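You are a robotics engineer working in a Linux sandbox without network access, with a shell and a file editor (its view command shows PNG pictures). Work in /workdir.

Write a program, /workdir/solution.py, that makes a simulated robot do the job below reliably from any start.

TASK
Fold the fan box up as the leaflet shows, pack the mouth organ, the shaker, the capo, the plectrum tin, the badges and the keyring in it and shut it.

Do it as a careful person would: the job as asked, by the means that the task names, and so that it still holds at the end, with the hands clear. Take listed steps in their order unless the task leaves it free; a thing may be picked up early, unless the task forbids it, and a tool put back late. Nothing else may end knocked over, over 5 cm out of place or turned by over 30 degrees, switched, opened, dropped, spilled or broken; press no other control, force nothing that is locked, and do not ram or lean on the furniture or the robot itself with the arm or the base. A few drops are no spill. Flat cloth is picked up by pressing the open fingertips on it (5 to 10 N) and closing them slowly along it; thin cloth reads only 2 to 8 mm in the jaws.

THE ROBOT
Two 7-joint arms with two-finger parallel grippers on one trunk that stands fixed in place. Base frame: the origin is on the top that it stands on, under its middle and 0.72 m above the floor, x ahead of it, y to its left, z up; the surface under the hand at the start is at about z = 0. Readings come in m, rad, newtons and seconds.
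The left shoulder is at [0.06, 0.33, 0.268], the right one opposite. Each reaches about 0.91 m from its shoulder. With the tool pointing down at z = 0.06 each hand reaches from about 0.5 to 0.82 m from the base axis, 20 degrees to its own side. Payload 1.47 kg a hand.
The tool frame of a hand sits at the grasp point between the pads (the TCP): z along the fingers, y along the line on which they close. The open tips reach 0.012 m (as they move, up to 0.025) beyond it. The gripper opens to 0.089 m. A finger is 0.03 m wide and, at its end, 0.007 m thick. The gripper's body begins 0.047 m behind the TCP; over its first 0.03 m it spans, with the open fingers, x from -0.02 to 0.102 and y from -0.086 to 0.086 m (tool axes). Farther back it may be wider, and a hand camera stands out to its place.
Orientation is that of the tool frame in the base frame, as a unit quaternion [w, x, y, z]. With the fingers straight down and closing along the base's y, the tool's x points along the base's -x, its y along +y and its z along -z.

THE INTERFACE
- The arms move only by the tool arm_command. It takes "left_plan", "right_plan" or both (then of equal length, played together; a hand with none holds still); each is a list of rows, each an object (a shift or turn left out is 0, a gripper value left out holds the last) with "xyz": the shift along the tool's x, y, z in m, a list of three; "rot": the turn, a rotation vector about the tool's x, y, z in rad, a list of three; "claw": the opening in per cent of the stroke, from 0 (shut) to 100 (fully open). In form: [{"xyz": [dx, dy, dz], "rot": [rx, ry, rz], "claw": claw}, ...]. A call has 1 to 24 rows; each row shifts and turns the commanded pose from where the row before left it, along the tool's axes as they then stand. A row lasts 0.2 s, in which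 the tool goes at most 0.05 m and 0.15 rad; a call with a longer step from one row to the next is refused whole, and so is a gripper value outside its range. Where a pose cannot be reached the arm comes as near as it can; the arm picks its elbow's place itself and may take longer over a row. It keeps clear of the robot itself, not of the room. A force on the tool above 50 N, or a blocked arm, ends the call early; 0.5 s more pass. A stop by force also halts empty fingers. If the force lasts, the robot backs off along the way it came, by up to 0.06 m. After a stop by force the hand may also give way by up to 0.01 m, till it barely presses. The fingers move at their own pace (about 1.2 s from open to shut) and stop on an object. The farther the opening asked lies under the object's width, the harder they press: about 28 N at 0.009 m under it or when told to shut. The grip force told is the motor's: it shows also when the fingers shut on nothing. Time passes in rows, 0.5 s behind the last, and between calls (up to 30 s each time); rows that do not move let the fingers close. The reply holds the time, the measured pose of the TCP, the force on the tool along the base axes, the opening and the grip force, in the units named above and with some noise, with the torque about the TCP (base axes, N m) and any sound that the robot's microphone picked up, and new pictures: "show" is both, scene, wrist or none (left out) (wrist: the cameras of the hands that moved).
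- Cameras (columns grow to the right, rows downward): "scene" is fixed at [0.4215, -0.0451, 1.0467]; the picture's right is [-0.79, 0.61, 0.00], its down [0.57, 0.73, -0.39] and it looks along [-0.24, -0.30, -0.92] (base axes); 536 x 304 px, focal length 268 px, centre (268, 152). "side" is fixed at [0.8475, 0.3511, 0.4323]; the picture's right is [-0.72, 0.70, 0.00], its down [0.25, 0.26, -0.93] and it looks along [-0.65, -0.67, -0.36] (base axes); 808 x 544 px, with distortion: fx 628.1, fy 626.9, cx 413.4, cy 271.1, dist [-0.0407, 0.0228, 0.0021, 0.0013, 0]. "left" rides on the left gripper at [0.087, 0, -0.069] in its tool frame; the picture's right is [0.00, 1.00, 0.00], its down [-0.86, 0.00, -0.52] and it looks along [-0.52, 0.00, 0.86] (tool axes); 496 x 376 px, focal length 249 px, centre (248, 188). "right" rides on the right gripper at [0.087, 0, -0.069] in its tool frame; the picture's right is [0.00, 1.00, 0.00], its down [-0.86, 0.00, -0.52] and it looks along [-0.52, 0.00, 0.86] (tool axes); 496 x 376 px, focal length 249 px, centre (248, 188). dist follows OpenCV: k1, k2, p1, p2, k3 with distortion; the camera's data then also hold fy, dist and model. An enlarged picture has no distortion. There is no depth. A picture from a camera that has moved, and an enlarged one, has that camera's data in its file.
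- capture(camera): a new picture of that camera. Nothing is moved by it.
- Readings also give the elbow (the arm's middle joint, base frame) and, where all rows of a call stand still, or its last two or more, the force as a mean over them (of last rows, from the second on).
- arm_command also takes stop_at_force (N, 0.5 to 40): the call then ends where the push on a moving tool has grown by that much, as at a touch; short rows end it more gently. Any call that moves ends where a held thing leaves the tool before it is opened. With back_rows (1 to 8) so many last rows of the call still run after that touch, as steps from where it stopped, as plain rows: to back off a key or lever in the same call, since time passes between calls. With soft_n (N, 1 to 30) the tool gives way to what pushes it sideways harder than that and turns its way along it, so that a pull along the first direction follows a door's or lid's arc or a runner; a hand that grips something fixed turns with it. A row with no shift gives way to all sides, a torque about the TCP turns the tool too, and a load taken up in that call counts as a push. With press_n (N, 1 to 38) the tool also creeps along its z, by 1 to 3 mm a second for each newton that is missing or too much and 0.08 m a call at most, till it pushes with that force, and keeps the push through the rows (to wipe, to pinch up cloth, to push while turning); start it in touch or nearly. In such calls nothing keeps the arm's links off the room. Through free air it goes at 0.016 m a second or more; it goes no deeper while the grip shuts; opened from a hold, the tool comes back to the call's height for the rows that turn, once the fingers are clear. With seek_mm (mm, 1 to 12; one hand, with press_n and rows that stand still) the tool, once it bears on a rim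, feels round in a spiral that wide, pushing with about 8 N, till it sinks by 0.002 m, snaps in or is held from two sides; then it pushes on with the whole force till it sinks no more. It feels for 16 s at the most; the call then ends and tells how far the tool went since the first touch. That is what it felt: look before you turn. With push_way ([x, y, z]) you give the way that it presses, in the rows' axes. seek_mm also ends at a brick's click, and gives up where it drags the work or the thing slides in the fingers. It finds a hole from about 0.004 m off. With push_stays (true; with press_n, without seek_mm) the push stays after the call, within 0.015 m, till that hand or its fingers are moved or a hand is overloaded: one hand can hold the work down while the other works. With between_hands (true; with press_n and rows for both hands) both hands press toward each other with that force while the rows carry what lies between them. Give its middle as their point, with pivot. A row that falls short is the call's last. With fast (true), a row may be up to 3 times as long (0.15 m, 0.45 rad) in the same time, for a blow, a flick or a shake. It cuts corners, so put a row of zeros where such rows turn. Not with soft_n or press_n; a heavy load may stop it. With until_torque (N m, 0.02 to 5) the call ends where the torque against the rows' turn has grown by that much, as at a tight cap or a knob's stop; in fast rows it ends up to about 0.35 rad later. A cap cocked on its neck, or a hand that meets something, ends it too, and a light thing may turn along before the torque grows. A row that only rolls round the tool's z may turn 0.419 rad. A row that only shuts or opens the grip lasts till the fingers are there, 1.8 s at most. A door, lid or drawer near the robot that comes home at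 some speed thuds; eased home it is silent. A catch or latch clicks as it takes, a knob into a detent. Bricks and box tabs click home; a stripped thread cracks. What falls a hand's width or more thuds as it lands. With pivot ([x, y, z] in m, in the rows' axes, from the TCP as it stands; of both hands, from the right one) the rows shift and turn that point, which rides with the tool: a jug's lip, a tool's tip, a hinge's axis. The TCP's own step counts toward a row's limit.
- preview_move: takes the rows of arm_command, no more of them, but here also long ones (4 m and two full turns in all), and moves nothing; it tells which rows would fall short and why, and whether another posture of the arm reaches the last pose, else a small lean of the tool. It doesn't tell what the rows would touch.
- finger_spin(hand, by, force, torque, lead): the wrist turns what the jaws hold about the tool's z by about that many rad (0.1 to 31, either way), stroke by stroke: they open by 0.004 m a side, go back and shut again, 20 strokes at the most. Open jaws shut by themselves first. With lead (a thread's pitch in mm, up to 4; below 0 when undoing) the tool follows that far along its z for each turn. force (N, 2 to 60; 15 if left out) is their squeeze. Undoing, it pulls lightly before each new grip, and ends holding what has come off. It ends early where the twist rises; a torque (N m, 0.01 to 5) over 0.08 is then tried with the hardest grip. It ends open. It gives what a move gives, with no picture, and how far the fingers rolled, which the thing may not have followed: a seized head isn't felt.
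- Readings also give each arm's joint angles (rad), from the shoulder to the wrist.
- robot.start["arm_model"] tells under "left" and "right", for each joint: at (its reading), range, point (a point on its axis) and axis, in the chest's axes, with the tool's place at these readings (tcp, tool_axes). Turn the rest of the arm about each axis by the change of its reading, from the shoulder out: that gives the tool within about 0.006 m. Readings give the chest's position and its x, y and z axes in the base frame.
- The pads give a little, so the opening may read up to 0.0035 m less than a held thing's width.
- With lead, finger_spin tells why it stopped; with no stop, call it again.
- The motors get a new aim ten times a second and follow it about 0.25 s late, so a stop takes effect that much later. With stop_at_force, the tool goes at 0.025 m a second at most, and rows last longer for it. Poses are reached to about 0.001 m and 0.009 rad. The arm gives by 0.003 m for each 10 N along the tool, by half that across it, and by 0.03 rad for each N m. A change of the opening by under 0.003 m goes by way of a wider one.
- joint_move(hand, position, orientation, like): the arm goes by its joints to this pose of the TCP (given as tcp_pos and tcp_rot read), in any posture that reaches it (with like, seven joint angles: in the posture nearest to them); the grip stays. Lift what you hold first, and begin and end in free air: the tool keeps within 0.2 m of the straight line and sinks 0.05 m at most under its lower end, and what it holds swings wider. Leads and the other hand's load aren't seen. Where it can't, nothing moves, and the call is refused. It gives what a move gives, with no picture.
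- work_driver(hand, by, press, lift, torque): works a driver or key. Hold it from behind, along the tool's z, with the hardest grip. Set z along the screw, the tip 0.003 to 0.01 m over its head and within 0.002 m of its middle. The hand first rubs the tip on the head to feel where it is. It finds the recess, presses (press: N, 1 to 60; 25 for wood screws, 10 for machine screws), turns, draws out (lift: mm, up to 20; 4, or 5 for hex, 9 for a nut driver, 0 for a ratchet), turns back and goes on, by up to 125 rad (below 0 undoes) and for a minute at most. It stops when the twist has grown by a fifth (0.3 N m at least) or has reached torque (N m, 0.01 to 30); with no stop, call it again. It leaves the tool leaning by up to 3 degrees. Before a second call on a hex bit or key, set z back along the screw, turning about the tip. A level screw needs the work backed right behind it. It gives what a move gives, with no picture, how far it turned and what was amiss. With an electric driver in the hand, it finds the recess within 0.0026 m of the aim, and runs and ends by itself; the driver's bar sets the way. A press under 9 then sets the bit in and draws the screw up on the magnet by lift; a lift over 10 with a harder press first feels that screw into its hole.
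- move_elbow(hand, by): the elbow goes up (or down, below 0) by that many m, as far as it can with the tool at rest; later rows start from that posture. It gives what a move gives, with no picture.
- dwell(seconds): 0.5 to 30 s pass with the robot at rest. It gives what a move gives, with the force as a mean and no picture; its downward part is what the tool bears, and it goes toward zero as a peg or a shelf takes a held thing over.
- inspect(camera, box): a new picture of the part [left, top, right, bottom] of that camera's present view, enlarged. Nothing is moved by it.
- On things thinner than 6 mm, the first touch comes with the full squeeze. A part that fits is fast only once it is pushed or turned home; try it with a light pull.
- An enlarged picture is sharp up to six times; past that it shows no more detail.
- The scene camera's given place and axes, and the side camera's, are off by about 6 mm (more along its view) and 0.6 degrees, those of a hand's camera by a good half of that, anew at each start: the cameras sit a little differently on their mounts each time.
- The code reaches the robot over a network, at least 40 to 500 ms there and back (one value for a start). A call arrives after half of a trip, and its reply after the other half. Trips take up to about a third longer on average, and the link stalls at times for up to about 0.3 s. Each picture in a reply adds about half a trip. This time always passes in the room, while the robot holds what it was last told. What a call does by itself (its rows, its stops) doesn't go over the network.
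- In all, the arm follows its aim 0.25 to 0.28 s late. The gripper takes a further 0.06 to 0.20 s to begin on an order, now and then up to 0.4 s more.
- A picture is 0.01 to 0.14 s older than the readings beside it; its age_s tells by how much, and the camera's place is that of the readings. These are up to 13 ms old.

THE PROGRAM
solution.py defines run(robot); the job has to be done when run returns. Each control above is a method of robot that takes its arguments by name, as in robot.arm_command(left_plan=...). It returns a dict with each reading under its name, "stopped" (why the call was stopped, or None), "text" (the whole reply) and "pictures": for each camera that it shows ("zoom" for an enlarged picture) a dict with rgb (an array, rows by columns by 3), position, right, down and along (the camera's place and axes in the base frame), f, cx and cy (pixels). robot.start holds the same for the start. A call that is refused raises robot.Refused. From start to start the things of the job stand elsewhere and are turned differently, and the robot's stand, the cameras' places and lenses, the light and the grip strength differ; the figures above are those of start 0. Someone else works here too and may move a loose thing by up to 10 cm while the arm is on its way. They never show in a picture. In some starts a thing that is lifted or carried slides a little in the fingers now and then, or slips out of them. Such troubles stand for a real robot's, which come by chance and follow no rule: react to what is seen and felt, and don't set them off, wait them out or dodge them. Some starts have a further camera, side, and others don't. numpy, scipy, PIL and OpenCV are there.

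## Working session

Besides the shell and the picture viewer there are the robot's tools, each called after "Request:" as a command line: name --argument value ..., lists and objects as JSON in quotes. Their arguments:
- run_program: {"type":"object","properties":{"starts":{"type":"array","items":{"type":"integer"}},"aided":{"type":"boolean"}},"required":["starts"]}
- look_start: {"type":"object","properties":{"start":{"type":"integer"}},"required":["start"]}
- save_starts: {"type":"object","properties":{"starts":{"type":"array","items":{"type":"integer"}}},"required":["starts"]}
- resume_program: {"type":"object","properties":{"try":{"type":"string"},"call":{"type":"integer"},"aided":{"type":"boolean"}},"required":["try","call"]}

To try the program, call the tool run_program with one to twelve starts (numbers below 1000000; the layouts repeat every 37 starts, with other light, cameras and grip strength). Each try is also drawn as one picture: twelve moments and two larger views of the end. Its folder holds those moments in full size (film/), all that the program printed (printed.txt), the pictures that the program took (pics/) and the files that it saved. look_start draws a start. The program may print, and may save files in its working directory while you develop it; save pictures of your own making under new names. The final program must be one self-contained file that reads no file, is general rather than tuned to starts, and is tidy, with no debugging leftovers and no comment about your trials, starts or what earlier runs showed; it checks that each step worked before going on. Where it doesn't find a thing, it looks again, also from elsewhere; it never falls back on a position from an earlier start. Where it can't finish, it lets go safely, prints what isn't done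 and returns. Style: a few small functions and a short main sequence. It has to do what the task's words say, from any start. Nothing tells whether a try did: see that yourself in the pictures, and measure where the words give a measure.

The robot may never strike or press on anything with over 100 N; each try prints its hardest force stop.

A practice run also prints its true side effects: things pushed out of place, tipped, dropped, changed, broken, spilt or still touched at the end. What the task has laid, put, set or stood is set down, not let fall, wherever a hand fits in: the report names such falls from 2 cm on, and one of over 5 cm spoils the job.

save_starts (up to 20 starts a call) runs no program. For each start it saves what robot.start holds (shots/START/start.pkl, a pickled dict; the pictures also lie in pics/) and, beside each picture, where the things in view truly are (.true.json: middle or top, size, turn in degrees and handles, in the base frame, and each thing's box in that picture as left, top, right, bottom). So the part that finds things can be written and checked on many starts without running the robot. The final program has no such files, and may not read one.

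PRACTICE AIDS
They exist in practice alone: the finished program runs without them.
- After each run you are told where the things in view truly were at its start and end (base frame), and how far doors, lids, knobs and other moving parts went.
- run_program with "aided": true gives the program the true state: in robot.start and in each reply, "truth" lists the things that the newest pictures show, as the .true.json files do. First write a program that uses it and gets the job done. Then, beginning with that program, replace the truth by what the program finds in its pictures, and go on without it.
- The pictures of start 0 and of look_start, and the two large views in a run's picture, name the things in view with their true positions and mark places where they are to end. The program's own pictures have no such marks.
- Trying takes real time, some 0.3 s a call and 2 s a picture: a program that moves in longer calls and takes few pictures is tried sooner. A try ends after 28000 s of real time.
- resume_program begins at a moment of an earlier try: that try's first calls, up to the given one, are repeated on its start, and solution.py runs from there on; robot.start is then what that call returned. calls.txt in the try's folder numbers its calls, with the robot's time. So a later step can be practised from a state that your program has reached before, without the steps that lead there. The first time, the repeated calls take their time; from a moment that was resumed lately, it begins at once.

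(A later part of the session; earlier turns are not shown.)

```bash
cd /workdir && cat dev/bench.py dev/main.py
```

```text
# ---------------------------------------------------------------- looking and making room

LENS = np.array([0.087, 0, -0.069])
ROOM, LEAST_ROOM = 0.015, 0.003
Step = namedtuple('Step', 'name panel plan act done choices', defaults=((),))


class Job:
    """Ways for the working hand, each a list of strokes, poses for the holding hand, and what speaks against each pair."""

    def __init__(self, ways, holds=(), costs=0.0):
        self.ways, self.holds, self.costs = ways, holds, costs + np.zeros((len(ways), max(len(holds), 1)))


def view_poses(target, eye, o=None):
    """Poses of a hand whose camera looks from eye, clear of the fingers, at the target."""
    ray = unit(target - eye)
    aim = Rotation.from_rotvec(np.cross(ray, Z)).as_matrix()
    turns = [aim @ down(side, -side, 22) for side in (turn(Z, heading) @ X for heading in range(0, 360, 30))]
    return [Pose(eye - R @ LENS, R, o) for R in turns]


def near_spots(x):
    return [(x, y) for y in (0.33, 0.05, -0.33, -0.05)]


def far_spots(top):
    """Where the desk runs on: to the robot's sides, or else ahead of it."""
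    return [(0.28, y) for y in (0.58, -0.58) if Desk.depth(top, (0.28, y, 0)) > -0.03] or [(0.65, 0.15), (0.65, -0.15)]


def alone(poses):
    return [[pose._replace(o=OPEN)] for pose in poses]


class Bench:
    """The robot at the desk, with what it knows of the desk, the box and the gifts."""

    def __init__(self, robot):
        self.arms, self.box, self.desk, self.places = Arms(robot), Box(0, 0, 0), None, {}
        self.planner, self.pressed, self.laid, self.let_go, self.tried = self.arms.planner, set(), set(), {}, []
        self.lenses = {hand: Lens(np.zeros(6), np.zeros(2)) for hand in HANDS}

    def picture(self, hand):
        robot = [MAST] + [part for h in HANDS for part in (self.arms.balls(h), self.planner.arms[h].column(0.07))]
        return View(self.arms.call('capture', camera=hand)['pictures'][hand], self.lenses[hand], np.vstack(robot))

    def view_from_above(self, target, height, hands=HANDS):
        poses = [pose for d in (0, 0.06, -0.1) for pose in view_poses(target, target + [d, 0, height], OPEN)]
        plan = self.planner.alone(alone(poses), np.repeat([0, 0.005, 0.02], 12), hands)
        self.arms.travel(plan.hand, poses[plan.index], plan.q)
        return self.picture(plan.hand)

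    def overview(self, spots):
        views = []
        for hand, side in zip(HANDS, (1, -1)):
            views += [self.view_from_above(np.array([x, y, 0]), 0.5, [hand]) for x, y in spots if y * side > 0]
            self.arms.park(hand)
        return views

    def views_of_box(self, avoid=()):
        """One picture from either hand, with the box lengthwise in it, and turned away from the views to avoid."""
        middle = self.box.points().mean(0) * [1, 1, 0]
        above = np.array([max(middle[0], 0.2), middle[1], self.arms.height + 0.18])
        sides = [[pose for d in (0, 0.08) for pose in view_poses(middle, above + [d, y, 0])] for y in (0.14, -0.14)]
        costs = [np.array([0.01 * abs(pose.R[:, 1] @ self.box.R[:, 0]) + 0.02 * tilt(pose) for pose in poses]) for poses in sides]
        for view, poses, cost in zip(avoid, sides, costs):
            cost += [0.01 * pose.R[:, 1] @ view.picture['right'] for pose in poses]
        plans = self.planner.together(*map(alone, sides), np.add.outer(*costs))
        for hand in HANDS:
            self.arms.rise(hand)
        for plan, poses in zip(plans, sides):
            self.arms.travel(plan.hand, poses[plan.index], plan.q)
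        return [self.picture(plan.hand) for plan in plans]

    def survey(self):
        """Finds the flat box, learns from it how the cameras sit and tint, and maps the desk."""
        for hand in HANDS:
            self.arms.shift(hand, (0.38 - self.arms.aim[hand].p[2]) * Z, step=0.04)
        for hand in HANDS:
            self.arms.park(hand)
        views = []
        for x in (0.28, 0.4, 0.2):
            views += self.overview(near_spots(x))
            self.box = find_box(views, self.box)
            if agreement(views, self.box, 6) > 0.6:
                break
        else:
            raise Trouble('the flat box is not to be seen')
        self.arms.height = 0.2
        near = self.views_of_box()
        views += near + self.views_of_box(near)
        self.box = fit(views, self.box, mounts=[lens.mount for lens in self.lenses.values()], reaches=(12, 8, 4, 2, 2))
        for lens in self.lenses.values():
            lens.cast[:] = colour_cast([view for view in views if view.lens is lens], self.box)
        self.desk = Desk(views + self.overview(far_spots(desk_top(wood_light(views)[1]))), self.box)
        self.know(self.box)

    def know(self, box):
        self.box, self.arms.height = box, max(0.15, box.points()[:, 2].max() + 0.07)
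        self.planner.things = np.vstack([self.desk.sheet_balls, self.desk.board_balls])

    def look(self, choices=()):
        """Finds the box again: first where it ought to be, then anywhere in view, then all over the desk."""
        self.places.clear()
        views = self.views_of_box()
        box = find_folds(views, self.box, choices)
        for wide in (False, True):
            if agreement(views, box) < 0.6:
                views = views + self.overview(near_spots(0.3)) if wide else views
                box = max(box, find_folds(views, find_box(views, self.box), choices), key=partial(support, views))
        if agreement(views, box) < 0.45:
            raise Trouble('the box is not to be seen')
        self.know(box)

    def check(self, hand, reach):
        """Makes sure that the box is still where it was."""
        if agreement([self.picture(hand)], self.box, reach) < 0.35:
            raise Trouble('the box has been moved')

    def approach(self, plan, pose, other_holds=False):
        """Brings the hand down to the pose, with a look at the box before and after."""
        self.arms.over(plan, pose, other_holds)
        self.check(plan.hand, 5)
        self.arms.lower(plan.hand, pose)
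        self.check(plan.hand, 10)

    def plan(self, job, frame):
        """The working and the holding hand's plans for a job, were the box at this frame."""
        paths = [[frame.pose(pose) for pose in outline(way)] for way in job.ways]
        costs = np.array([0.03 * tilt(path[1]) + self.at_brink(path[2]) for path in paths])
        if not job.holds:
            return self.planner.alone(paths, costs + job.costs[:, 0]), None
        holds = [frame.pose(pose) for pose in job.holds]
        loose = self.desk.depth(self.desk.top, [pose.p for pose in holds]) < 0.025
        awry = np.array([0.03 * tilt(pose) + 0.025 * abs(pose.R[2, 1]) for pose in holds])
        return self.planner.together(paths, [[lifted(pose), pose] for pose in holds], job.costs + np.add.outer(costs, loose + awry))

    def doubt(self, grip):
        """What speaks against a grip that has been tried before."""
        return 0.01 * sum(np.linalg.norm(grip.p - before.p) < 0.007 and grip.R[:, 0] @ before.R[:, 0] > 0.99 for before in self.tried)

    def at_brink(self, pose):
        """Whether a fingertip that is set on the desk might catch on its edge."""
        return bool(lower_tip(pose)[2] < 0.012 and -0.02 < self.desk.depth(self.desk.top, lower_tip(pose)) < 0.025)

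    def leeway(self, frame):
        """How far the box at this frame is from tipping off the desk, from other things and from the unseen desk
        behind the robot, and how far its upright card is from the robot's feet; flat card passes under them."""
        points = frame.point(self.box.local(self.box.placed(EDGES, EDGE_PANEL)))
        corners = self.desk.depth(self.desk.top, frame.point(PANELS['floor'].corners))
        middles = self.desk.depth(self.desk.top, [frame.c, points.mean(0)])
        feet = cdist(points[points[:, 2] > 0.006, :2], [(0, 0)] + [arm.foot[:2] for arm in self.planner.arms.values()])
        return np.array([min(corners.min() + 0.04, middles.min() - 0.045), -self.desk.depth(self.desk.taken, points).max() - 0.012,
                         points[:, 0].min() + (0.03 if self.desk.across[0] else 0.18), (feet - (0.045, 0.065, 0.065)).min(initial=1)])

    def way_to(self, goal):
        """A free way for the box to the goal, if there is one: straight, or else by lying lengthwise before the robot."""
        least, middle = np.minimum(self.leeway(self.box) - 0.003, 0), Frame(0.24, 0, 180 * round(self.box.yaw / 180))
        for way in [self.box.toward(goal, 33)] + [self.box.toward(middle, 21) + middle.toward(goal, 21)[1:]] * bool(walls(self.box)):
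            if all((self.leeway(frame) >= least).all() for frame in way[1:-1]):
                return way[::4]

    def station(self, steps, patience, spacing, enough=0.02):
        """The room at the place that leaves the arms most for all these steps, and the box's way there."""
        frames = [Frame(x, y, self.box.yaw + turned) for x in np.arange(0.18, 0.41, 0.02) for y in np.arange(-0.28, 0.29, 0.04)
                  for turned in (range(-110, 111, 10) if walls(self.box) else [0])]
        focus = np.mean([PANELS[step.panel].hinge for step in steps], 0) * 0.7
        frames.sort(key=lambda f: np.linalg.norm((f.point(focus) - 0.35 * X) * (1, 0.5, 0)) + 0.3 * apart(f, self.box))
        tried = []
        for frame in frames:
            if any(apart(frame, way[-1]) < spacing - room for room, way in tried) or self.leeway(frame).min() < 0:
                continue
            room, way = 1.0, self.way_to(frame)
            if way:
                for plan in [step.plan for step in steps] + [lambda bench, _: plan_slide(bench, way)]:
                    room = min(room, plan(self, frame)[0].room) if room > 0 else room
                tried.append((max(room, 0), way))
                if room > enough or len(tried) > patience:
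                    break
        return max(tried, key=lambda t: t[0], default=(0, None))

    def make_room(self, steps, room):
        """Slides the box to where there is more room for the first step, if it can be also for the next ones; tells whether it did."""
        more = max(room + 0.004, LEAST_ROOM)
        for count, patience, spacing, needed in [(3, 15, 0.045, ROOM), (1, 60, 0.045, max(more, 0.008))] + [(1, 200, 0.028, more)] * int(room < 0.008):
            better, way = self.station(steps[:count], patience, spacing)
            if better > needed:
                slide(self, way)
                return True
        if room < LEAST_ROOM:
            raise Trouble('there is no place at which the arms have room for the %s' % steps[0].name)
        return False


def apart(frame, other):
    return np.linalg.norm(frame.c - other.c) + 0.003 * abs(frame.yaw - other.yaw)


def outline(way, height=0.15):
    """The few poses by which a way, a list of strokes that is begun from this height, is judged."""
    return [lifted(way[0][0], height)] + [pose for stroke in way for pose in stroke[::max(1, (len(stroke) - 1) // 4)]]


def walls(box):
    """The walls that stand upright enough to be taken hold of."""
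    return [name for name in ('right side', 'left side', 'front wall') if box[name] > (82 if name == 'front wall' else 70)]


def wall_grips(names):
    return [Pose(PANELS[name].hinge - 0.003 * (name == 'front wall') * out + 0.052 * Z, turn(out, slant) @ down(camera * np.cross(Z, out)), 0.05)
            for name in names for out in [PANELS[name].out] for camera in (1, -1) for slant in (0, -20, 20)]


def slide_grips(box):
    """The box is moved by a wall or, while it has none, by fingertips pressed on the blank near its middle."""
    return wall_grips(walls(box)) or holds([(x, y) for x in (0, -0.06, 0.06) for y in (0.06, 0.0)], box.local(box.c + X), np.ones((1, 3)))


def plan_slide(bench, way):
    grips, height = slide_grips(bench.box), bench.arms.height
    paths = [[frame.pose(grip) for frame in way] for grip in grips]
    costs = [0.03 * tilt(grip) + 0.1 * np.linalg.norm(grip.p - 0.06 * Y) * (grip.o == 0) + bench.doubt(path[0]) for grip, path in zip(grips, paths)]
    plan = bench.planner.alone([outline([path, [lifted(path[-1], height)]], height) for path in paths], np.array(costs))
    return plan, paths[plan.index]


def slide(bench, way):
    arms, (plan, path) = bench.arms, plan_slide(bench, way)
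    arms.park(other_hand(plan.hand))
    bench.tried.append(path[0])
    bench.approach(plan, lifted(path[0], 0.04))
    if walls(bench.box):
        with arms.pinching(plan.hand, path[0].o):
            arms.go(plan.hand, [pose._replace(o=0) for pose in path[1:]])
    else:
        arms.press(plan.hand, path[0], -10 * Z)
        arms.shift(plan.hand, way[-1].c - way[0].c, step=0.014)
    bench.box = bench.box.at(way[-1])


# ---------------------------------------------------------------- the job

def fold(name, job, act, least, choices=None):
    """The step that is done once the named panel stands at the least angle."""
    return Step(name, name, lambda bench, frame: bench.plan(job, frame), lambda bench: act(bench, job, name),
                lambda bench: bench.box[name] > least, choices or [angles(name, 0, 130)])


def flap(name, width, along, inside, least):
    ears = [ear for ear, panel in PANELS.items() if panel.parent == name]
    choices = [crossed(angles(name, 0, 130), [dict.fromkeys(ears, angle) for angle in (0, -20, -40)[:len(ears) + 1]])]
    return fold(name, scoop_job(name, width, along, inside, round_crease(0, 96, width - 0.008)), scoop, least, choices)


def ear_choices(name):
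    return [crossed(angles(name, -50, 110, 8), angles(PANELS[name].parent, 74, 94, 10))]


def once_more(name, job, act, least):
    """The step in which a panel that has sprung back a little is pressed again."""
    return fold(name, job, act, least)._replace(done=lambda bench: name in bench.pressed and bench.box[name] > least)


def before(following, step):
    """The step, with little room at places where its raised panel would bar the box's way to the following one."""
    def plan(bench, frame):
        (work, hold), ahead = step.plan(bench, frame), copy(bench)
        ahead.box = bench.box.at(frame).folded({step.panel: 45})
        barred = work.room > 0.005 and ahead.station([following], 30, 0.045, 0.005)[0] < 0.005
        return work._replace(room=0.004 + work.room / 20) if barred else work, hold
    return step._replace(plan=plan)


def stages():
    """The steps in the leaflet's order; within a stage the order is free. The gifts are gone through again before the lid."""
    def both(panel):
        return ['right ' + panel, 'left ' + panel]
    rolls = [{'rim': rim, 'inner wall': inner} for rim, inner in ((0, 0), (15, 0), (50, 0), (45, 60), (85, 95))]
    fronts = [crossed(angles('front wall', 0, 96), rolls)]
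    lids = crossed(angles('back wall', 0, 90, 10), crossed(angles('lid', 0, 90, 10), [{'flap': 45}]))
    backs = [lids + [{'back wall': 89, 'lid': 92, 'flap': angle} for angle in (60, 88)], angles('flap', 20, 110)]
    front = scoop_job('front wall', 0.1055, (0,), (0.15, 0.2), round_crease(0, 96, 0.098, 0.078), 0.085, 48)
    packing = [Step(item.name, 'floor', partial(plan_pack, item), partial(pack, item), partial(is_packed, item=item), None) for item in ITEMS]
    back = fold('back wall', back_job(), raise_back, 0, backs)._replace(done=lambda bench: bench.box['back wall'] + bench.box['lid'] > 27)
    ways = tuck_ways(), swing_ways()
    return [[flap(name, 0.051, (-0.05, 0, 0.05), (0.115, 0.14), 80) for name in both('side')],
            *([fold(name, ear_job(name), fold_ear, 68, ear_choices(name)) for name in both(ear)] for ear in ('front ear', 'back ear')),
            [fold('front wall', front, partial(scoop, newtons=14), 28, fronts)],
            [fold('inner wall', curl_job(), curl, 0, fronts)._replace(done=lambda bench: bench.box['rim'] + bench.box['inner wall'] > 33)],
            [once_more(name, square_job(name), square, 80) for name in both('side')],
            [fold('front wall', lock_job(), lock, 0, fronts)._replace(
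                name='tabs', done=lambda bench: bench.box.rolled() and bench.arms.heard.count('click') >= 2)],
            [once_more(name, ear_job(name, 65, 166, (0.01, 0.04), np.vstack([RIM, standing(LOCKED)])), press_ear, 80) for name in both('back ear')],
            [before(back, flap(name, 0.0425, (-0.014, 0.016, 0.046), (0.085, 0.115), 86)) for name in both('wing')],
            [before(back, flap('flap', 0.0425, (-0.03, 0, 0.03), (0.115, 0.14), 28))],
            [back],
            *([step] for step in packing),
            packing,
            [Step('lid', 'floor', partial(plan_shut, *ways), partial(shut, *ways),
                  lambda bench: 'lid' in bench.pressed and bench.box['back wall'] + bench.box['lid'] > 170, backs)]]


def work_through(bench, stage, later):
    """Does a step of the stage, or makes room for one, and looks at what came of it, till all are done.
    With every slide that has been made for a step, less room will do."""
    trouble, unseen, slides = 'the card does not stay', None, 0
    for _ in range(8 + 4 * len(stage)):
        try:
            if unseen is not None:
                bench.look(unseen)
            rooms = sorted(((step.plan(bench, bench.box)[0].room, step) for step in stage if not step.done(bench)), key=lambda r: -r[0])
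            if not rooms:
                return
            (room, step), unseen = rooms[0], ()
            room *= bench.leeway(bench.box)[0] > -0.01
            enough, slides = max(0.01 * 0.6 ** slides, LEAST_ROOM), slides + 1
            if room > enough or not bench.make_room([step for _, step in rooms] + later, room):
                unseen, slides = step.choices, 0
                step.act(bench)
        except Trouble as error:
            trouble, unseen = error, unseen or ()
            for hand in HANDS:
                with suppress(Trouble):
                    bench.arms.park(hand)
    raise Trouble(trouble)


def run(robot):
    bench, todo = Bench(robot), stages()
    try:
        bench.survey()
        while todo:
            work_through(bench, todo[0], sum(todo[1:], []))
            todo.pop(0)
    except Trouble as trouble:
        print('Stopped, because %s. Not done: %s.' % (trouble, ', '.join(dict.fromkeys(step.name for step in sum(todo, [])))))
    for hand in HANDS:
        with suppress(Trouble):
            bench.arms.rise(hand)
```

```bash
cd /workdir && cat dev/core.py
```

```text
"""Folds the fan box as its leaflet shows, packs the six gifts in it and shuts it.

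The hand cameras fit a jointed model of the box to its edges before and after every step. One hand holds
the card down while the other folds, and the box is slid to where both arms have room for the next step.
"""
import re
from collections import namedtuple
from contextlib import contextmanager, suppress
from copy import copy
from functools import partial
from itertools import product

import cv2
import numpy as np
from scipy.optimize import least_squares
from scipy.spatial.distance import cdist
from scipy.spatial.transform import Rotation

HANDS = ('left', 'right')
X, Y, Z = np.eye(3)
OPEN = 0.0888
Pose = namedtuple('Pose', 'p R o')


class Trouble(Exception):
    """A step that could not be done."""


# ---------------------------------------------------------------- geometry

def unit(v):
    return np.asarray(v, float) / np.linalg.norm(v)


def turn(axis, degrees):
    return Rotation.from_rotvec(unit(axis) * np.radians(degrees)).as_matrix()


def rotvec(R):
    return Rotation.from_matrix(R).as_rotvec()


def sin(degrees):
    return np.sin(np.radians(degrees))


def cos(degrees):
    return np.cos(np.radians(degrees))


def down(camera_side, lean_to=X, lean=0):
    """Fingers down, the hand camera on the given side, the hand leaning toward lean_to."""
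    R = np.column_stack([unit(camera_side), np.cross(-Z, unit(camera_side)), -Z])
    return turn(np.cross(Z, lean_to), lean) @ R


def tip(o):
    """How far the fingertips reach beyond the TCP at opening o."""
    return np.sqrt(0.055 ** 2 - (o / 2 - 0.009) ** 2) - 0.02974


def tips_at(point, R, o=0.0, pad=None):
    """The pose with the lowest fingertip corner at the point's height. The middle between the
    tips lies over the point or, with pad, the gripping edge of the finger on that side."""
    side = 0 if pad is None else np.sign(R[:, 1] @ pad)
    p = point - R @ [0, side * o / 2, tip(o)]
    p[2] = point[2] - (R[2, 2] * tip(o) - abs(R[2, 0]) * 0.014 - abs(R[2, 1]) * (o / 2 + 0.006))
    return Pose(p, R, o)


def lower_tip(pose):
    return pose.p + pose.R @ [0, -np.sign(pose.R[2, 1]) * pose.o / 2, tip(pose.o)]


def tilt(pose):
    return 1 + pose.R[2, 2]


def moved(pose, by):
    return pose._replace(p=pose.p + by)


def lifted(pose, z=0.15):
    """The pose drawn back along the fingers to a height at which the hand travels."""
    return pose._replace(p=pose.p + pose.R[:, 2] * max(0, z - pose.p[2]) / pose.R[2, 2])


class Frame:
    """A place and a turn on the desk."""

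    def __init__(self, x, y, yaw):
        self.c, self.yaw, self.R = np.array([x, y, 0.0]), yaw, turn(Z, yaw)

    def point(self, p):
        return np.asarray(p) @ self.R.T + self.c

    def local(self, p):
        return (np.asarray(p) - self.c) @ self.R

    def pose(self, pose):
        return Pose(self.point(pose.p), self.R @ pose.R, pose.o)

    def toward(self, goal, count):
        """Frames on the way from this one to the goal, both included."""
        turned = (goal.yaw - self.yaw + 180) % 360 - 180
        return [Frame(*(self.c + (goal.c - self.c) * t)[:2], self.yaw + turned * t) for t in np.linspace(0, 1, count)]


# ---------------------------------------------------------------- arm model

class ArmModel:
    """Kinematics of one arm and balls that enclose it, for many postures at once."""

    def __init__(self, start, hand):
        model, chest = start['arm_model'][hand], np.array(start['chest position'])
        self.q0, (self.low, self.high) = np.array(model['at']), np.array(model['range']).T
        self.points, self.axes = np.array(model['point']) + chest, np.array([unit(a) for a in model['axis']])
        self.tcp, self.R0 = np.array(model['tcp']) + chest, np.array(model['tool_axes']).T
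        self.cross = np.array([np.cross(a, np.eye(3)).T for a in self.axes])
        self.foot = self.points[0] * [1, 1, 0]

    def forward(self, q):
        R, t = np.tile(np.eye(3), (len(q), 1, 1)), np.zeros((len(q), 3))
        points, axes = [], []
        for point, axis, K, a in zip(self.points, self.axes, self.cross, (q - self.q0).T[:, :, None, None]):
            points.append(R @ point + t)
            axes.append(R @ axis)
            R = R @ (np.eye(3) + np.sin(a) * K + (1 - np.cos(a)) * (K @ K))
            t = points[-1] - R @ point
        return R @ self.tcp + t, R @ self.R0, np.stack(points, 1), np.stack(axes, 1)

    def natural(self, p, R):
        """Elbow-up postures near the given poses, from which to solve."""
        wrist = p - 0.2 * R[:, :, 2] - self.foot
        q = np.tile([0, 0.2, 0, 2.0, 0, 0.9, 0], (len(p), 1))
        q[:, 0] = np.sign(self.axes[0, 2]) * np.arctan2(wrist[:, 1], wrist[:, 0])
        _, now, _, axes = self.forward(q)
        d = now.transpose(0, 2, 1) @ R
        q[:, 6] = np.arctan2(d[:, 1, 0] - d[:, 0, 1], d[:, 0, 0] + d[:, 1, 1]) * np.sign(axes[0, 6] @ now[0, :, 2])
        return np.clip(q, self.low, self.high)

    def solve(self, p, R, q, rounds):
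        """Postures for the poses, and how much room each has to its limits (below 0: not reached)."""
        for _ in range(rounds):
            x, now, points, axes = self.forward(q)
            d = R @ now.transpose(0, 2, 1)
            w = (d - d.transpose(0, 2, 1))[:, [2, 0, 1], [1, 2, 0]]
            twice_sin = np.linalg.norm(w, axis=1) + 1e-12
            error = np.hstack([p - x, 0.3 * w * (np.arctan2(twice_sin, np.trace(d, 0, 1, 2) - 1) / twice_sin)[:, None]])
            size = np.linalg.norm(error, axis=1, keepdims=True)
            J = np.concatenate([np.cross(axes, x[:, None] - points), 0.3 * axes], 2)
            JJ = J.transpose(0, 2, 1) @ J
            step = J @ np.linalg.solve(JJ + 1e-4 * np.eye(6), (error * np.minimum(1, 0.15 / (size + 1e-9)))[..., None])
            q = np.clip(q + step[..., 0], self.low, self.high)
        to_limit = np.minimum(q - self.low, self.high - q).min(1)
        room = np.minimum(0.2 * (to_limit - 0.04), np.sqrt(np.linalg.eigvalsh(JJ)[:, 0].clip(0)) - 0.025)
        return q, np.where(size[:, 0] < 0.001, room, -0.02 - size[:, 0])

    def balls(self, q, o):
        """Centres and radii; those of the hand come first."""
        x, R, points, _ = self.forward(q)
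        local = np.tile(HAND[:, :3], (len(q), 1, 1))
        local[:, :4, 1] += np.outer(o, [0.5, -0.5, 0.37, -0.37])
        shoulder, elbow, wrist = points[:, 1], points[:, 3], points[:, 5]
        arm = [wrist + (elbow - wrist) * t for t in (0, 0.25, 0.5, 0.75, 1)]
        arm += [elbow + (shoulder - elbow) * t for t in (0.33, 0.67)]
        centres = np.concatenate([x[:, None] + local @ R.transpose(0, 2, 1), np.stack(arm, 1)], 1)
        return centres, np.r_[HAND[:, 3], 0.07, 0.065, 0.06, 0.07, 0.085, 0.08, 0.08]

    def column(self, shoulder):
        return np.array([[*self.foot[:2], z, r] for z, r in ((0.02, 0.065), (0.08, 0.06), (0.14, 0.06), (0.2, 0.07), (0.27, shoulder))])


HAND = np.array([[0, 0.005, 0, 0.018], [0, -0.005, 0, 0.018], [0, 0.03, -0.05, 0.025], [0, -0.03, -0.05, 0.025],
                 [0, 0.022, -0.08, 0.035], [0, -0.022, -0.08, 0.035], [0.087, 0, -0.069, 0.026], [-0.045, 0, -0.1, 0.026],
                 [0, 0, -0.125, 0.048], [0, 0, -0.17, 0.047], [0, 0, -0.215, 0.048], [0, 0, -0.26, 0.052]])
MAST = np.array([[0, 0, 0.03, 0.06], [0, 0, 0.08, 0.055], [0.05, 0, 0.11, 0.035]]
                + [[0.03 - 0.2 * (z - 0.12), 0, z, 0.028] for z in np.arange(0.15, 0.8, 0.04)])


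def gap(centres, radii, others, other_radii):
    """The least distance between the others and each set of balls (the last axis but one of centres)."""
    d = (cdist(centres.reshape(-1, 3), others.reshape(-1, 3)) - other_radii).min(1)
    return (d.reshape(centres.shape[:-1]) - radii).min(-1)


Plan = namedtuple('Plan', 'hand index q room')
DETOURS = np.array(sorted(([a, b, 0, c, 0, 0, 0] for a in (0, -0.3, 0.3, -0.7, 0.7) for b in (0, -0.3, -0.7) for c in (0, -0.4, 0.4)),
                          key=np.linalg.norm))


class Planner:
    """Chooses among ways of doing a move the one that leaves the arms most room."""

    def __init__(self, start):
        self.arms = {hand: ArmModel(start, hand) for hand in HANDS}
        self.things = np.zeros((0, 4))

    @staticmethod
    def worth(room):
        """The first millimetres of room count most; beyond a finger's width, more counts little."""
        return 3 * np.minimum(room, 0.012) + np.minimum(room, 0.035) + 0.02 * room

    def clearance(self, hand, q, o):
        """How far the arm in these postures stays from the robot's fixed parts, from things and from what may
        stand on the desk behind the robot; also its balls."""
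        arm, n = self.arms[hand], len(HAND) + 1
        fixed, own = np.vstack([MAST, self.arms[other_hand(hand)].column(0.133), self.things]), arm.column(0.095)
        centres, radii = arm.balls(q, o)
        behind = (np.linalg.norm((centres[..., ::2] - (-0.12, 0.27)).clip(0), axis=2) - radii).min(1)
        gaps = gap(centres, radii, fixed[:, :3], fixed[:, 3]), gap(centres[:, :n], radii[:n], own[:, :3], own[:, 3]), behind
        return np.min(gaps, 0), centres, radii

    def rate(self, hand, paths):
        """For equally long lists of poses: first postures, room, and the balls along each."""
        arm, count = self.arms[hand], len(paths[0])
        p, R, o = (np.array(v) for v in zip(*(pose for path in paths for pose in path)))
        first, _ = arm.solve(p[::count], R[::count], arm.natural(p[::count], R[::count]), 12)
        q, room = arm.solve(p, R, np.repeat(first, count, 0), 10)
        clear, centres, radii = self.clearance(hand, q, o)
        return first, np.minimum(room, clear).reshape(-1, count).min(1), centres.reshape(len(paths), count, -1, 3), radii

    def alone(self, paths, costs=0.0, hands=HANDS):
        best = []
        for hand in hands:
            q, room, _, _ = self.rate(hand, paths)
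            score = self.worth(room) - costs
            best.append((score.max(), Plan(hand, score.argmax(), q[score.argmax()], room[score.argmax()])))
        return max(best, key=lambda b: b[0])[1]

    def together(self, work, hold, costs=0.0, shared=1):
        """The best working path for one hand with a holding path for the other; costs[work, hold].
        The holding hand is in the last shared poses of its path during the work. Stretched arms give way
        under load, so a long reach counts as little room."""
        best, costs = [], costs + np.zeros((len(work), len(hold)))
        for hand in HANDS:
            (qw, room_w, balls_w, radii), (qh, room_h, balls_h, _) = self.rate(hand, work), self.rate(other_hand(hand), hold)
            reach_w, reach_h = (np.linalg.norm(balls[:, -1, 0, :2] - self.arms[h].foot[:2], axis=1)
                                for balls, h in ((balls_w, hand), (balls_h, other_hand(hand))))
            room = np.minimum.outer(np.minimum(room_w, 0.32 - reach_w / 2), np.minimum(room_h, 0.32 - reach_h / 2))
            for i in np.flatnonzero(room.max(1) > 0):
                j = (room[i] > 0) & (costs[i] < 1)
                between = gap(balls_h[j, -shared:], radii, balls_w[i], np.tile(radii, balls_w.shape[1]))
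                room[i, j] = np.minimum(room[i, j], between.min(1))
            room[costs >= 1] = -1
            score = self.worth(room) - costs
            i, j = np.unravel_index(score.argmax(), score.shape)
            best.append((score[i, j], Plan(hand, i, qw[i], room[i, j]), Plan(other_hand(hand), j, qh[j], room[i, j])))
        return max(best, key=lambda b: b[0])[1:]


def other_hand(hand):
    return HANDS[hand == 'left']


# ---------------------------------------------------------------- moving

class Arms:
    """Moves the hands through poses in the base frame and keeps the newest readings."""

    def __init__(self, robot):
        self.robot, self.reading, self.planner = robot, robot.start, Planner(robot.start)
        self.aim = {hand: self.pose(hand) for hand in HANDS}
        self.height, self.parked, self.heard = 0.15, set(), []

    def call(self, control, **arguments):
        try:
            reply = getattr(self.robot, control)(**arguments)
        except self.robot.Refused as refusal:
            raise Trouble('%s was refused (%s)' % (control, refusal))
        if 'left_tcp_pos' in reply:
            self.reading = reply
        self.heard += re.findall(r'\w+', ' '.join(re.findall(r'heard: (.*)', reply['text'])))
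        return reply

    def pose(self, hand):
        w, x, y, z = self.reading[hand + '_tcp_rot']
        return Pose(np.array(self.reading[hand + '_tcp_pos']), Rotation.from_quat([x, y, z, w]).as_matrix(),
                    self.reading[hand + '_opening'])

    def force(self, hand):
        return np.array(self.reading.get(hand + '_mean force', self.reading[hand + '_wrist_force']))

    def joints(self, hand):
        return np.array(self.reading[hand + '_joint angles'])

    def balls(self, hand):
        centres, radii = self.planner.arms[hand].balls(self.joints(hand)[None], [self.pose(hand).o])
        return np.c_[centres[0], radii]

    def to_shoulder(self, hand):
        return unit((self.planner.arms[hand].foot - self.aim[hand].p) * [1, 1, 0])

    def rows(self, hand, poses, step, rest):
        rows, ends, now = [], [], self.aim[hand]
        for pose in poses:
            w = rotvec(now.R.T @ pose.R)
            n = max(1, int(np.ceil(max(np.linalg.norm(pose.p - now.p) / step, np.linalg.norm(w) / 0.13) - 1e-6)))
            part, shift = Rotation.from_rotvec(w / n).as_matrix(), (pose.p - now.p) / n
            for _ in range(n):
                rows.append({'xyz': (now.R.T @ shift).tolist(), 'rot': (w / n).tolist()})
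                if pose.o is not None and pose.o != now.o:
                    rows[-1]['claw'] = float(np.clip(100 * pose.o / OPEN, 0, 100))
                now = Pose(now.p + shift, now.R @ part, now.o if pose.o is None else pose.o)
                ends.append(now)
        return rows + [{'xyz': [0, 0, 0]}] * rest, ends + [now] * rest

    def move(self, hand, poses, step=0.03, rest=0, carrying=False, **options):
        """Goes through the poses; returns why it stopped early, if it did."""
        self.parked.discard(hand)
        other, (rows, ends) = other_hand(hand), self.rows(hand, [poses] if isinstance(poses, Pose) else poses, step, rest)
        while rows:
            holding = self.force(other)[2]
            reply = self.call('arm_command', **{hand + '_plan': rows[:24]}, **options)
            self.aim[hand], why = ends[:24][-1], reply['stopped']
            if not why and 'short by' not in reply['text']:
                rows, ends = rows[24:], ends[24:]
                continue
            self.aim[hand] = self.pose(hand)._replace(o=None)
            if carrying or 'left the tool' not in (why or ''):
                return why or 'fell short'
            if holding > 8 and reply[other + '_wrist_force'][2] < holding / 3 + 2:
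                self.hold_again(other)
            row = re.search(r'row (\d+)', why)
            rows, ends = self.rows(hand, ends[int(row.group(1)) - 1 if row else len(ends[:24]) - 1:], step, 0)

    def hold_again(self, hand):
        """A stop makes both hands give way; this takes one back to where it pressed."""
        pressing, self.aim[hand] = self.aim[hand], self.pose(hand)._replace(o=self.aim[hand].o)
        self.go(hand, pressing, step=0.0025, rest=1)

    def go(self, hand, poses, **options):
        """A move that has to reach its end."""
        why = self.move(hand, poses, **options)
        if why:
            raise Trouble('the %s hand was stopped (%s)' % (hand, why))

    def shift(self, hand, by, **options):
        self.go(hand, moved(self.aim[hand], by), **options)

    def lower(self, hand, pose):
        """Comes down to the pose, feeling for anything that may be in the way."""
        self.go(hand, lifted(pose, self.height - 0.04))
        self.go(hand, pose, stop_at_force=8)

    def settle(self, hand, pose):
        """Goes to a pose in free air and takes up the small error with which it is reached."""
        self.go(hand, pose, rest=3)
        self.aim[hand] = self.pose(hand)._replace(o=self.aim[hand].o)

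    def follow(self, hand, poses, along):
        """Goes from pose to pose and makes up for how far the arm gives in the direction along."""
        lag = 0.0
        for pose in poses:
            self.go(hand, moved(pose, lag * along), step=0.01, rest=2)
            lag = np.clip(lag + along @ (pose.p - self.pose(hand).p), -0.012, 0.012)
            if np.linalg.norm(self.force(hand)) > 28:
                raise Trouble('the card jams under the %s hand' % hand)

    def press(self, hand, pose, push):
        """Sets the fingertips down at the pose and leaves them pushing with the force push."""
        self.settle(hand, lifted(pose, pose.p[2] + 0.008))
        idle, give = self.force(hand), pose.R @ np.diag([0.0002, 0.0002, 0.0003]) @ pose.R.T
        self.go(hand, [pose, moved(pose, 0.7 * give @ push - self.to_shoulder(hand) * push[2] * 0.0001)], step=0.0025, rest=2)
        for _ in range(16):
            missing = push + self.force(hand) - idle
            if np.linalg.norm(missing) < 2.5 - 0.08 * push[2]:
                return
            self.shift(hand, np.clip(give @ missing, -0.0025, 0.0025), step=0.0025, rest=2)
        raise Trouble('the %s hand finds no hold on the card' % hand)

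    def grip(self, hand, o):
        self.call('arm_command', **{hand + '_plan': [{'claw': float(np.clip(100 * o / OPEN, 0, 100))}]})
        self.aim[hand] = self.aim[hand]._replace(o=o)
        return self.reading[hand + '_opening']

    def shut(self, hand):
        if self.grip(hand, 0) > 0.002:
            raise Trouble('the %s hand has caught the card' % hand)

    @contextmanager
    def pinching(self, hand, release):
        """Holds the card between the fingers and lets go again, come what may."""
        try:
            if self.grip(hand, 0) < 0.0012:
                raise Trouble('the %s hand missed the card' % hand)
            yield
        finally:
            self.grip(hand, release)

    def rise(self, hand):
        """Lets go and draws the hand back along its fingers, or else straight up, to the height of travel."""
        if self.reading[hand + '_finger_force'] > 5 and self.pose(hand).o > 0.002:
            self.grip(hand, self.pose(hand).o + 0.012)
        if self.aim[hand].p[2] < self.height - 0.012 and self.move(hand, lifted(self.aim[hand], self.height), step=0.04):
            self.move(hand, moved(self.aim[hand], max(0, self.height - self.aim[hand].p[2]) * Z))

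    def route(self, hand, q):
        """Postures through which the arm gets to q, above the box and clear of the other arm; none if there is no way."""
        arm, now, other = self.planner.arms[hand], self.joints(hand), self.balls(other_hand(hand))
        vias = np.clip((now + q) / 2 + DETOURS, arm.low, arm.high)
        ways = np.vstack([np.linspace(now, vias, 12), np.linspace(vias, q, 12)]).reshape(-1, 7)
        clear, centres, radii = self.planner.clearance(hand, ways, np.full(len(ways), self.pose(hand).o))
        over_box = (centres[..., 2] - radii)[:, :len(HAND)].min(1) - self.height + 0.07
        gaps = np.array([gap(centres, radii, other[:, :3], other[:, 3]), clear + 0.01, over_box]).reshape(3, -1, len(vias))
        needed = np.minimum(gaps[:, [0, -1], :1].min(1) - 0.003, 0.015)
        for k in np.flatnonzero((gaps.min(1) > needed).all(0)):
            return [vias[k], q] if k else [q]
        return []

    def swing(self, hand, pose, q):
        """By the joints, through free air, to the pose in the posture q."""
        route = self.route(hand, q)
        if not route:
            raise Trouble('the %s arm finds no way' % hand)
        self.parked.discard(hand)
        for like in route:
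            p, R = pose[:2] if like is q else (v[0] for v in self.planner.arms[hand].forward(like[None])[:2])
            x, y, z, w = Rotation.from_matrix(R).as_quat().tolist()
            why = self.call('joint_move', hand=hand, position=p.tolist(), orientation=[w, x, y, z], like=like.tolist())['stopped']
            self.aim[hand] = self.pose(hand)._replace(o=None) if why else Pose(p, R, self.aim[hand].o)
            if why:
                raise Trouble('the %s hand was stopped (%s)' % (hand, why))

    def park(self, hand):
        if hand not in self.parked:
            side = 1 if hand == 'left' else -1
            arm, p = self.planner.arms[hand], np.array([[0.33, side * 0.48, 0.36]])
            R = down(turn(Z, side * 27) @ X)[None]
            like, _ = arm.solve(p, R, arm.natural(p, R), 14)
            self.rise(hand)
            like[0, 6] = self.joints(hand)[6].clip(-2.8, 2.8)
            self.swing(hand, Pose(p[0], arm.forward(like)[1][0], None), like[0])
            self.parked.add(hand)

    def travel(self, hand, pose, q, other_holds=False):
        """Brings the hand to a pose in free air, in a posture like q and with the pose's opening."""
        (q,), _ = self.planner.arms[hand].solve(pose.p[None], pose.R[None], q[None], 4)
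        other = self.balls(other_hand(hand))
        self.rise(hand)
        taken = gap(*self.planner.arms[hand].balls(q[None], [OPEN]), other[:, :3], other[:, 3]) < 0.015
        if not other_holds and (taken or not self.route(hand, q)):
            self.park(other_hand(hand))
        self.swing(hand, pose, q)
        if pose.o is not None and pose.o != self.aim[hand].o:
            self.grip(hand, pose.o)

    def over(self, plan, pose, other_holds=False):
        self.travel(plan.hand, lifted(pose, self.height), plan.q, other_holds)
```

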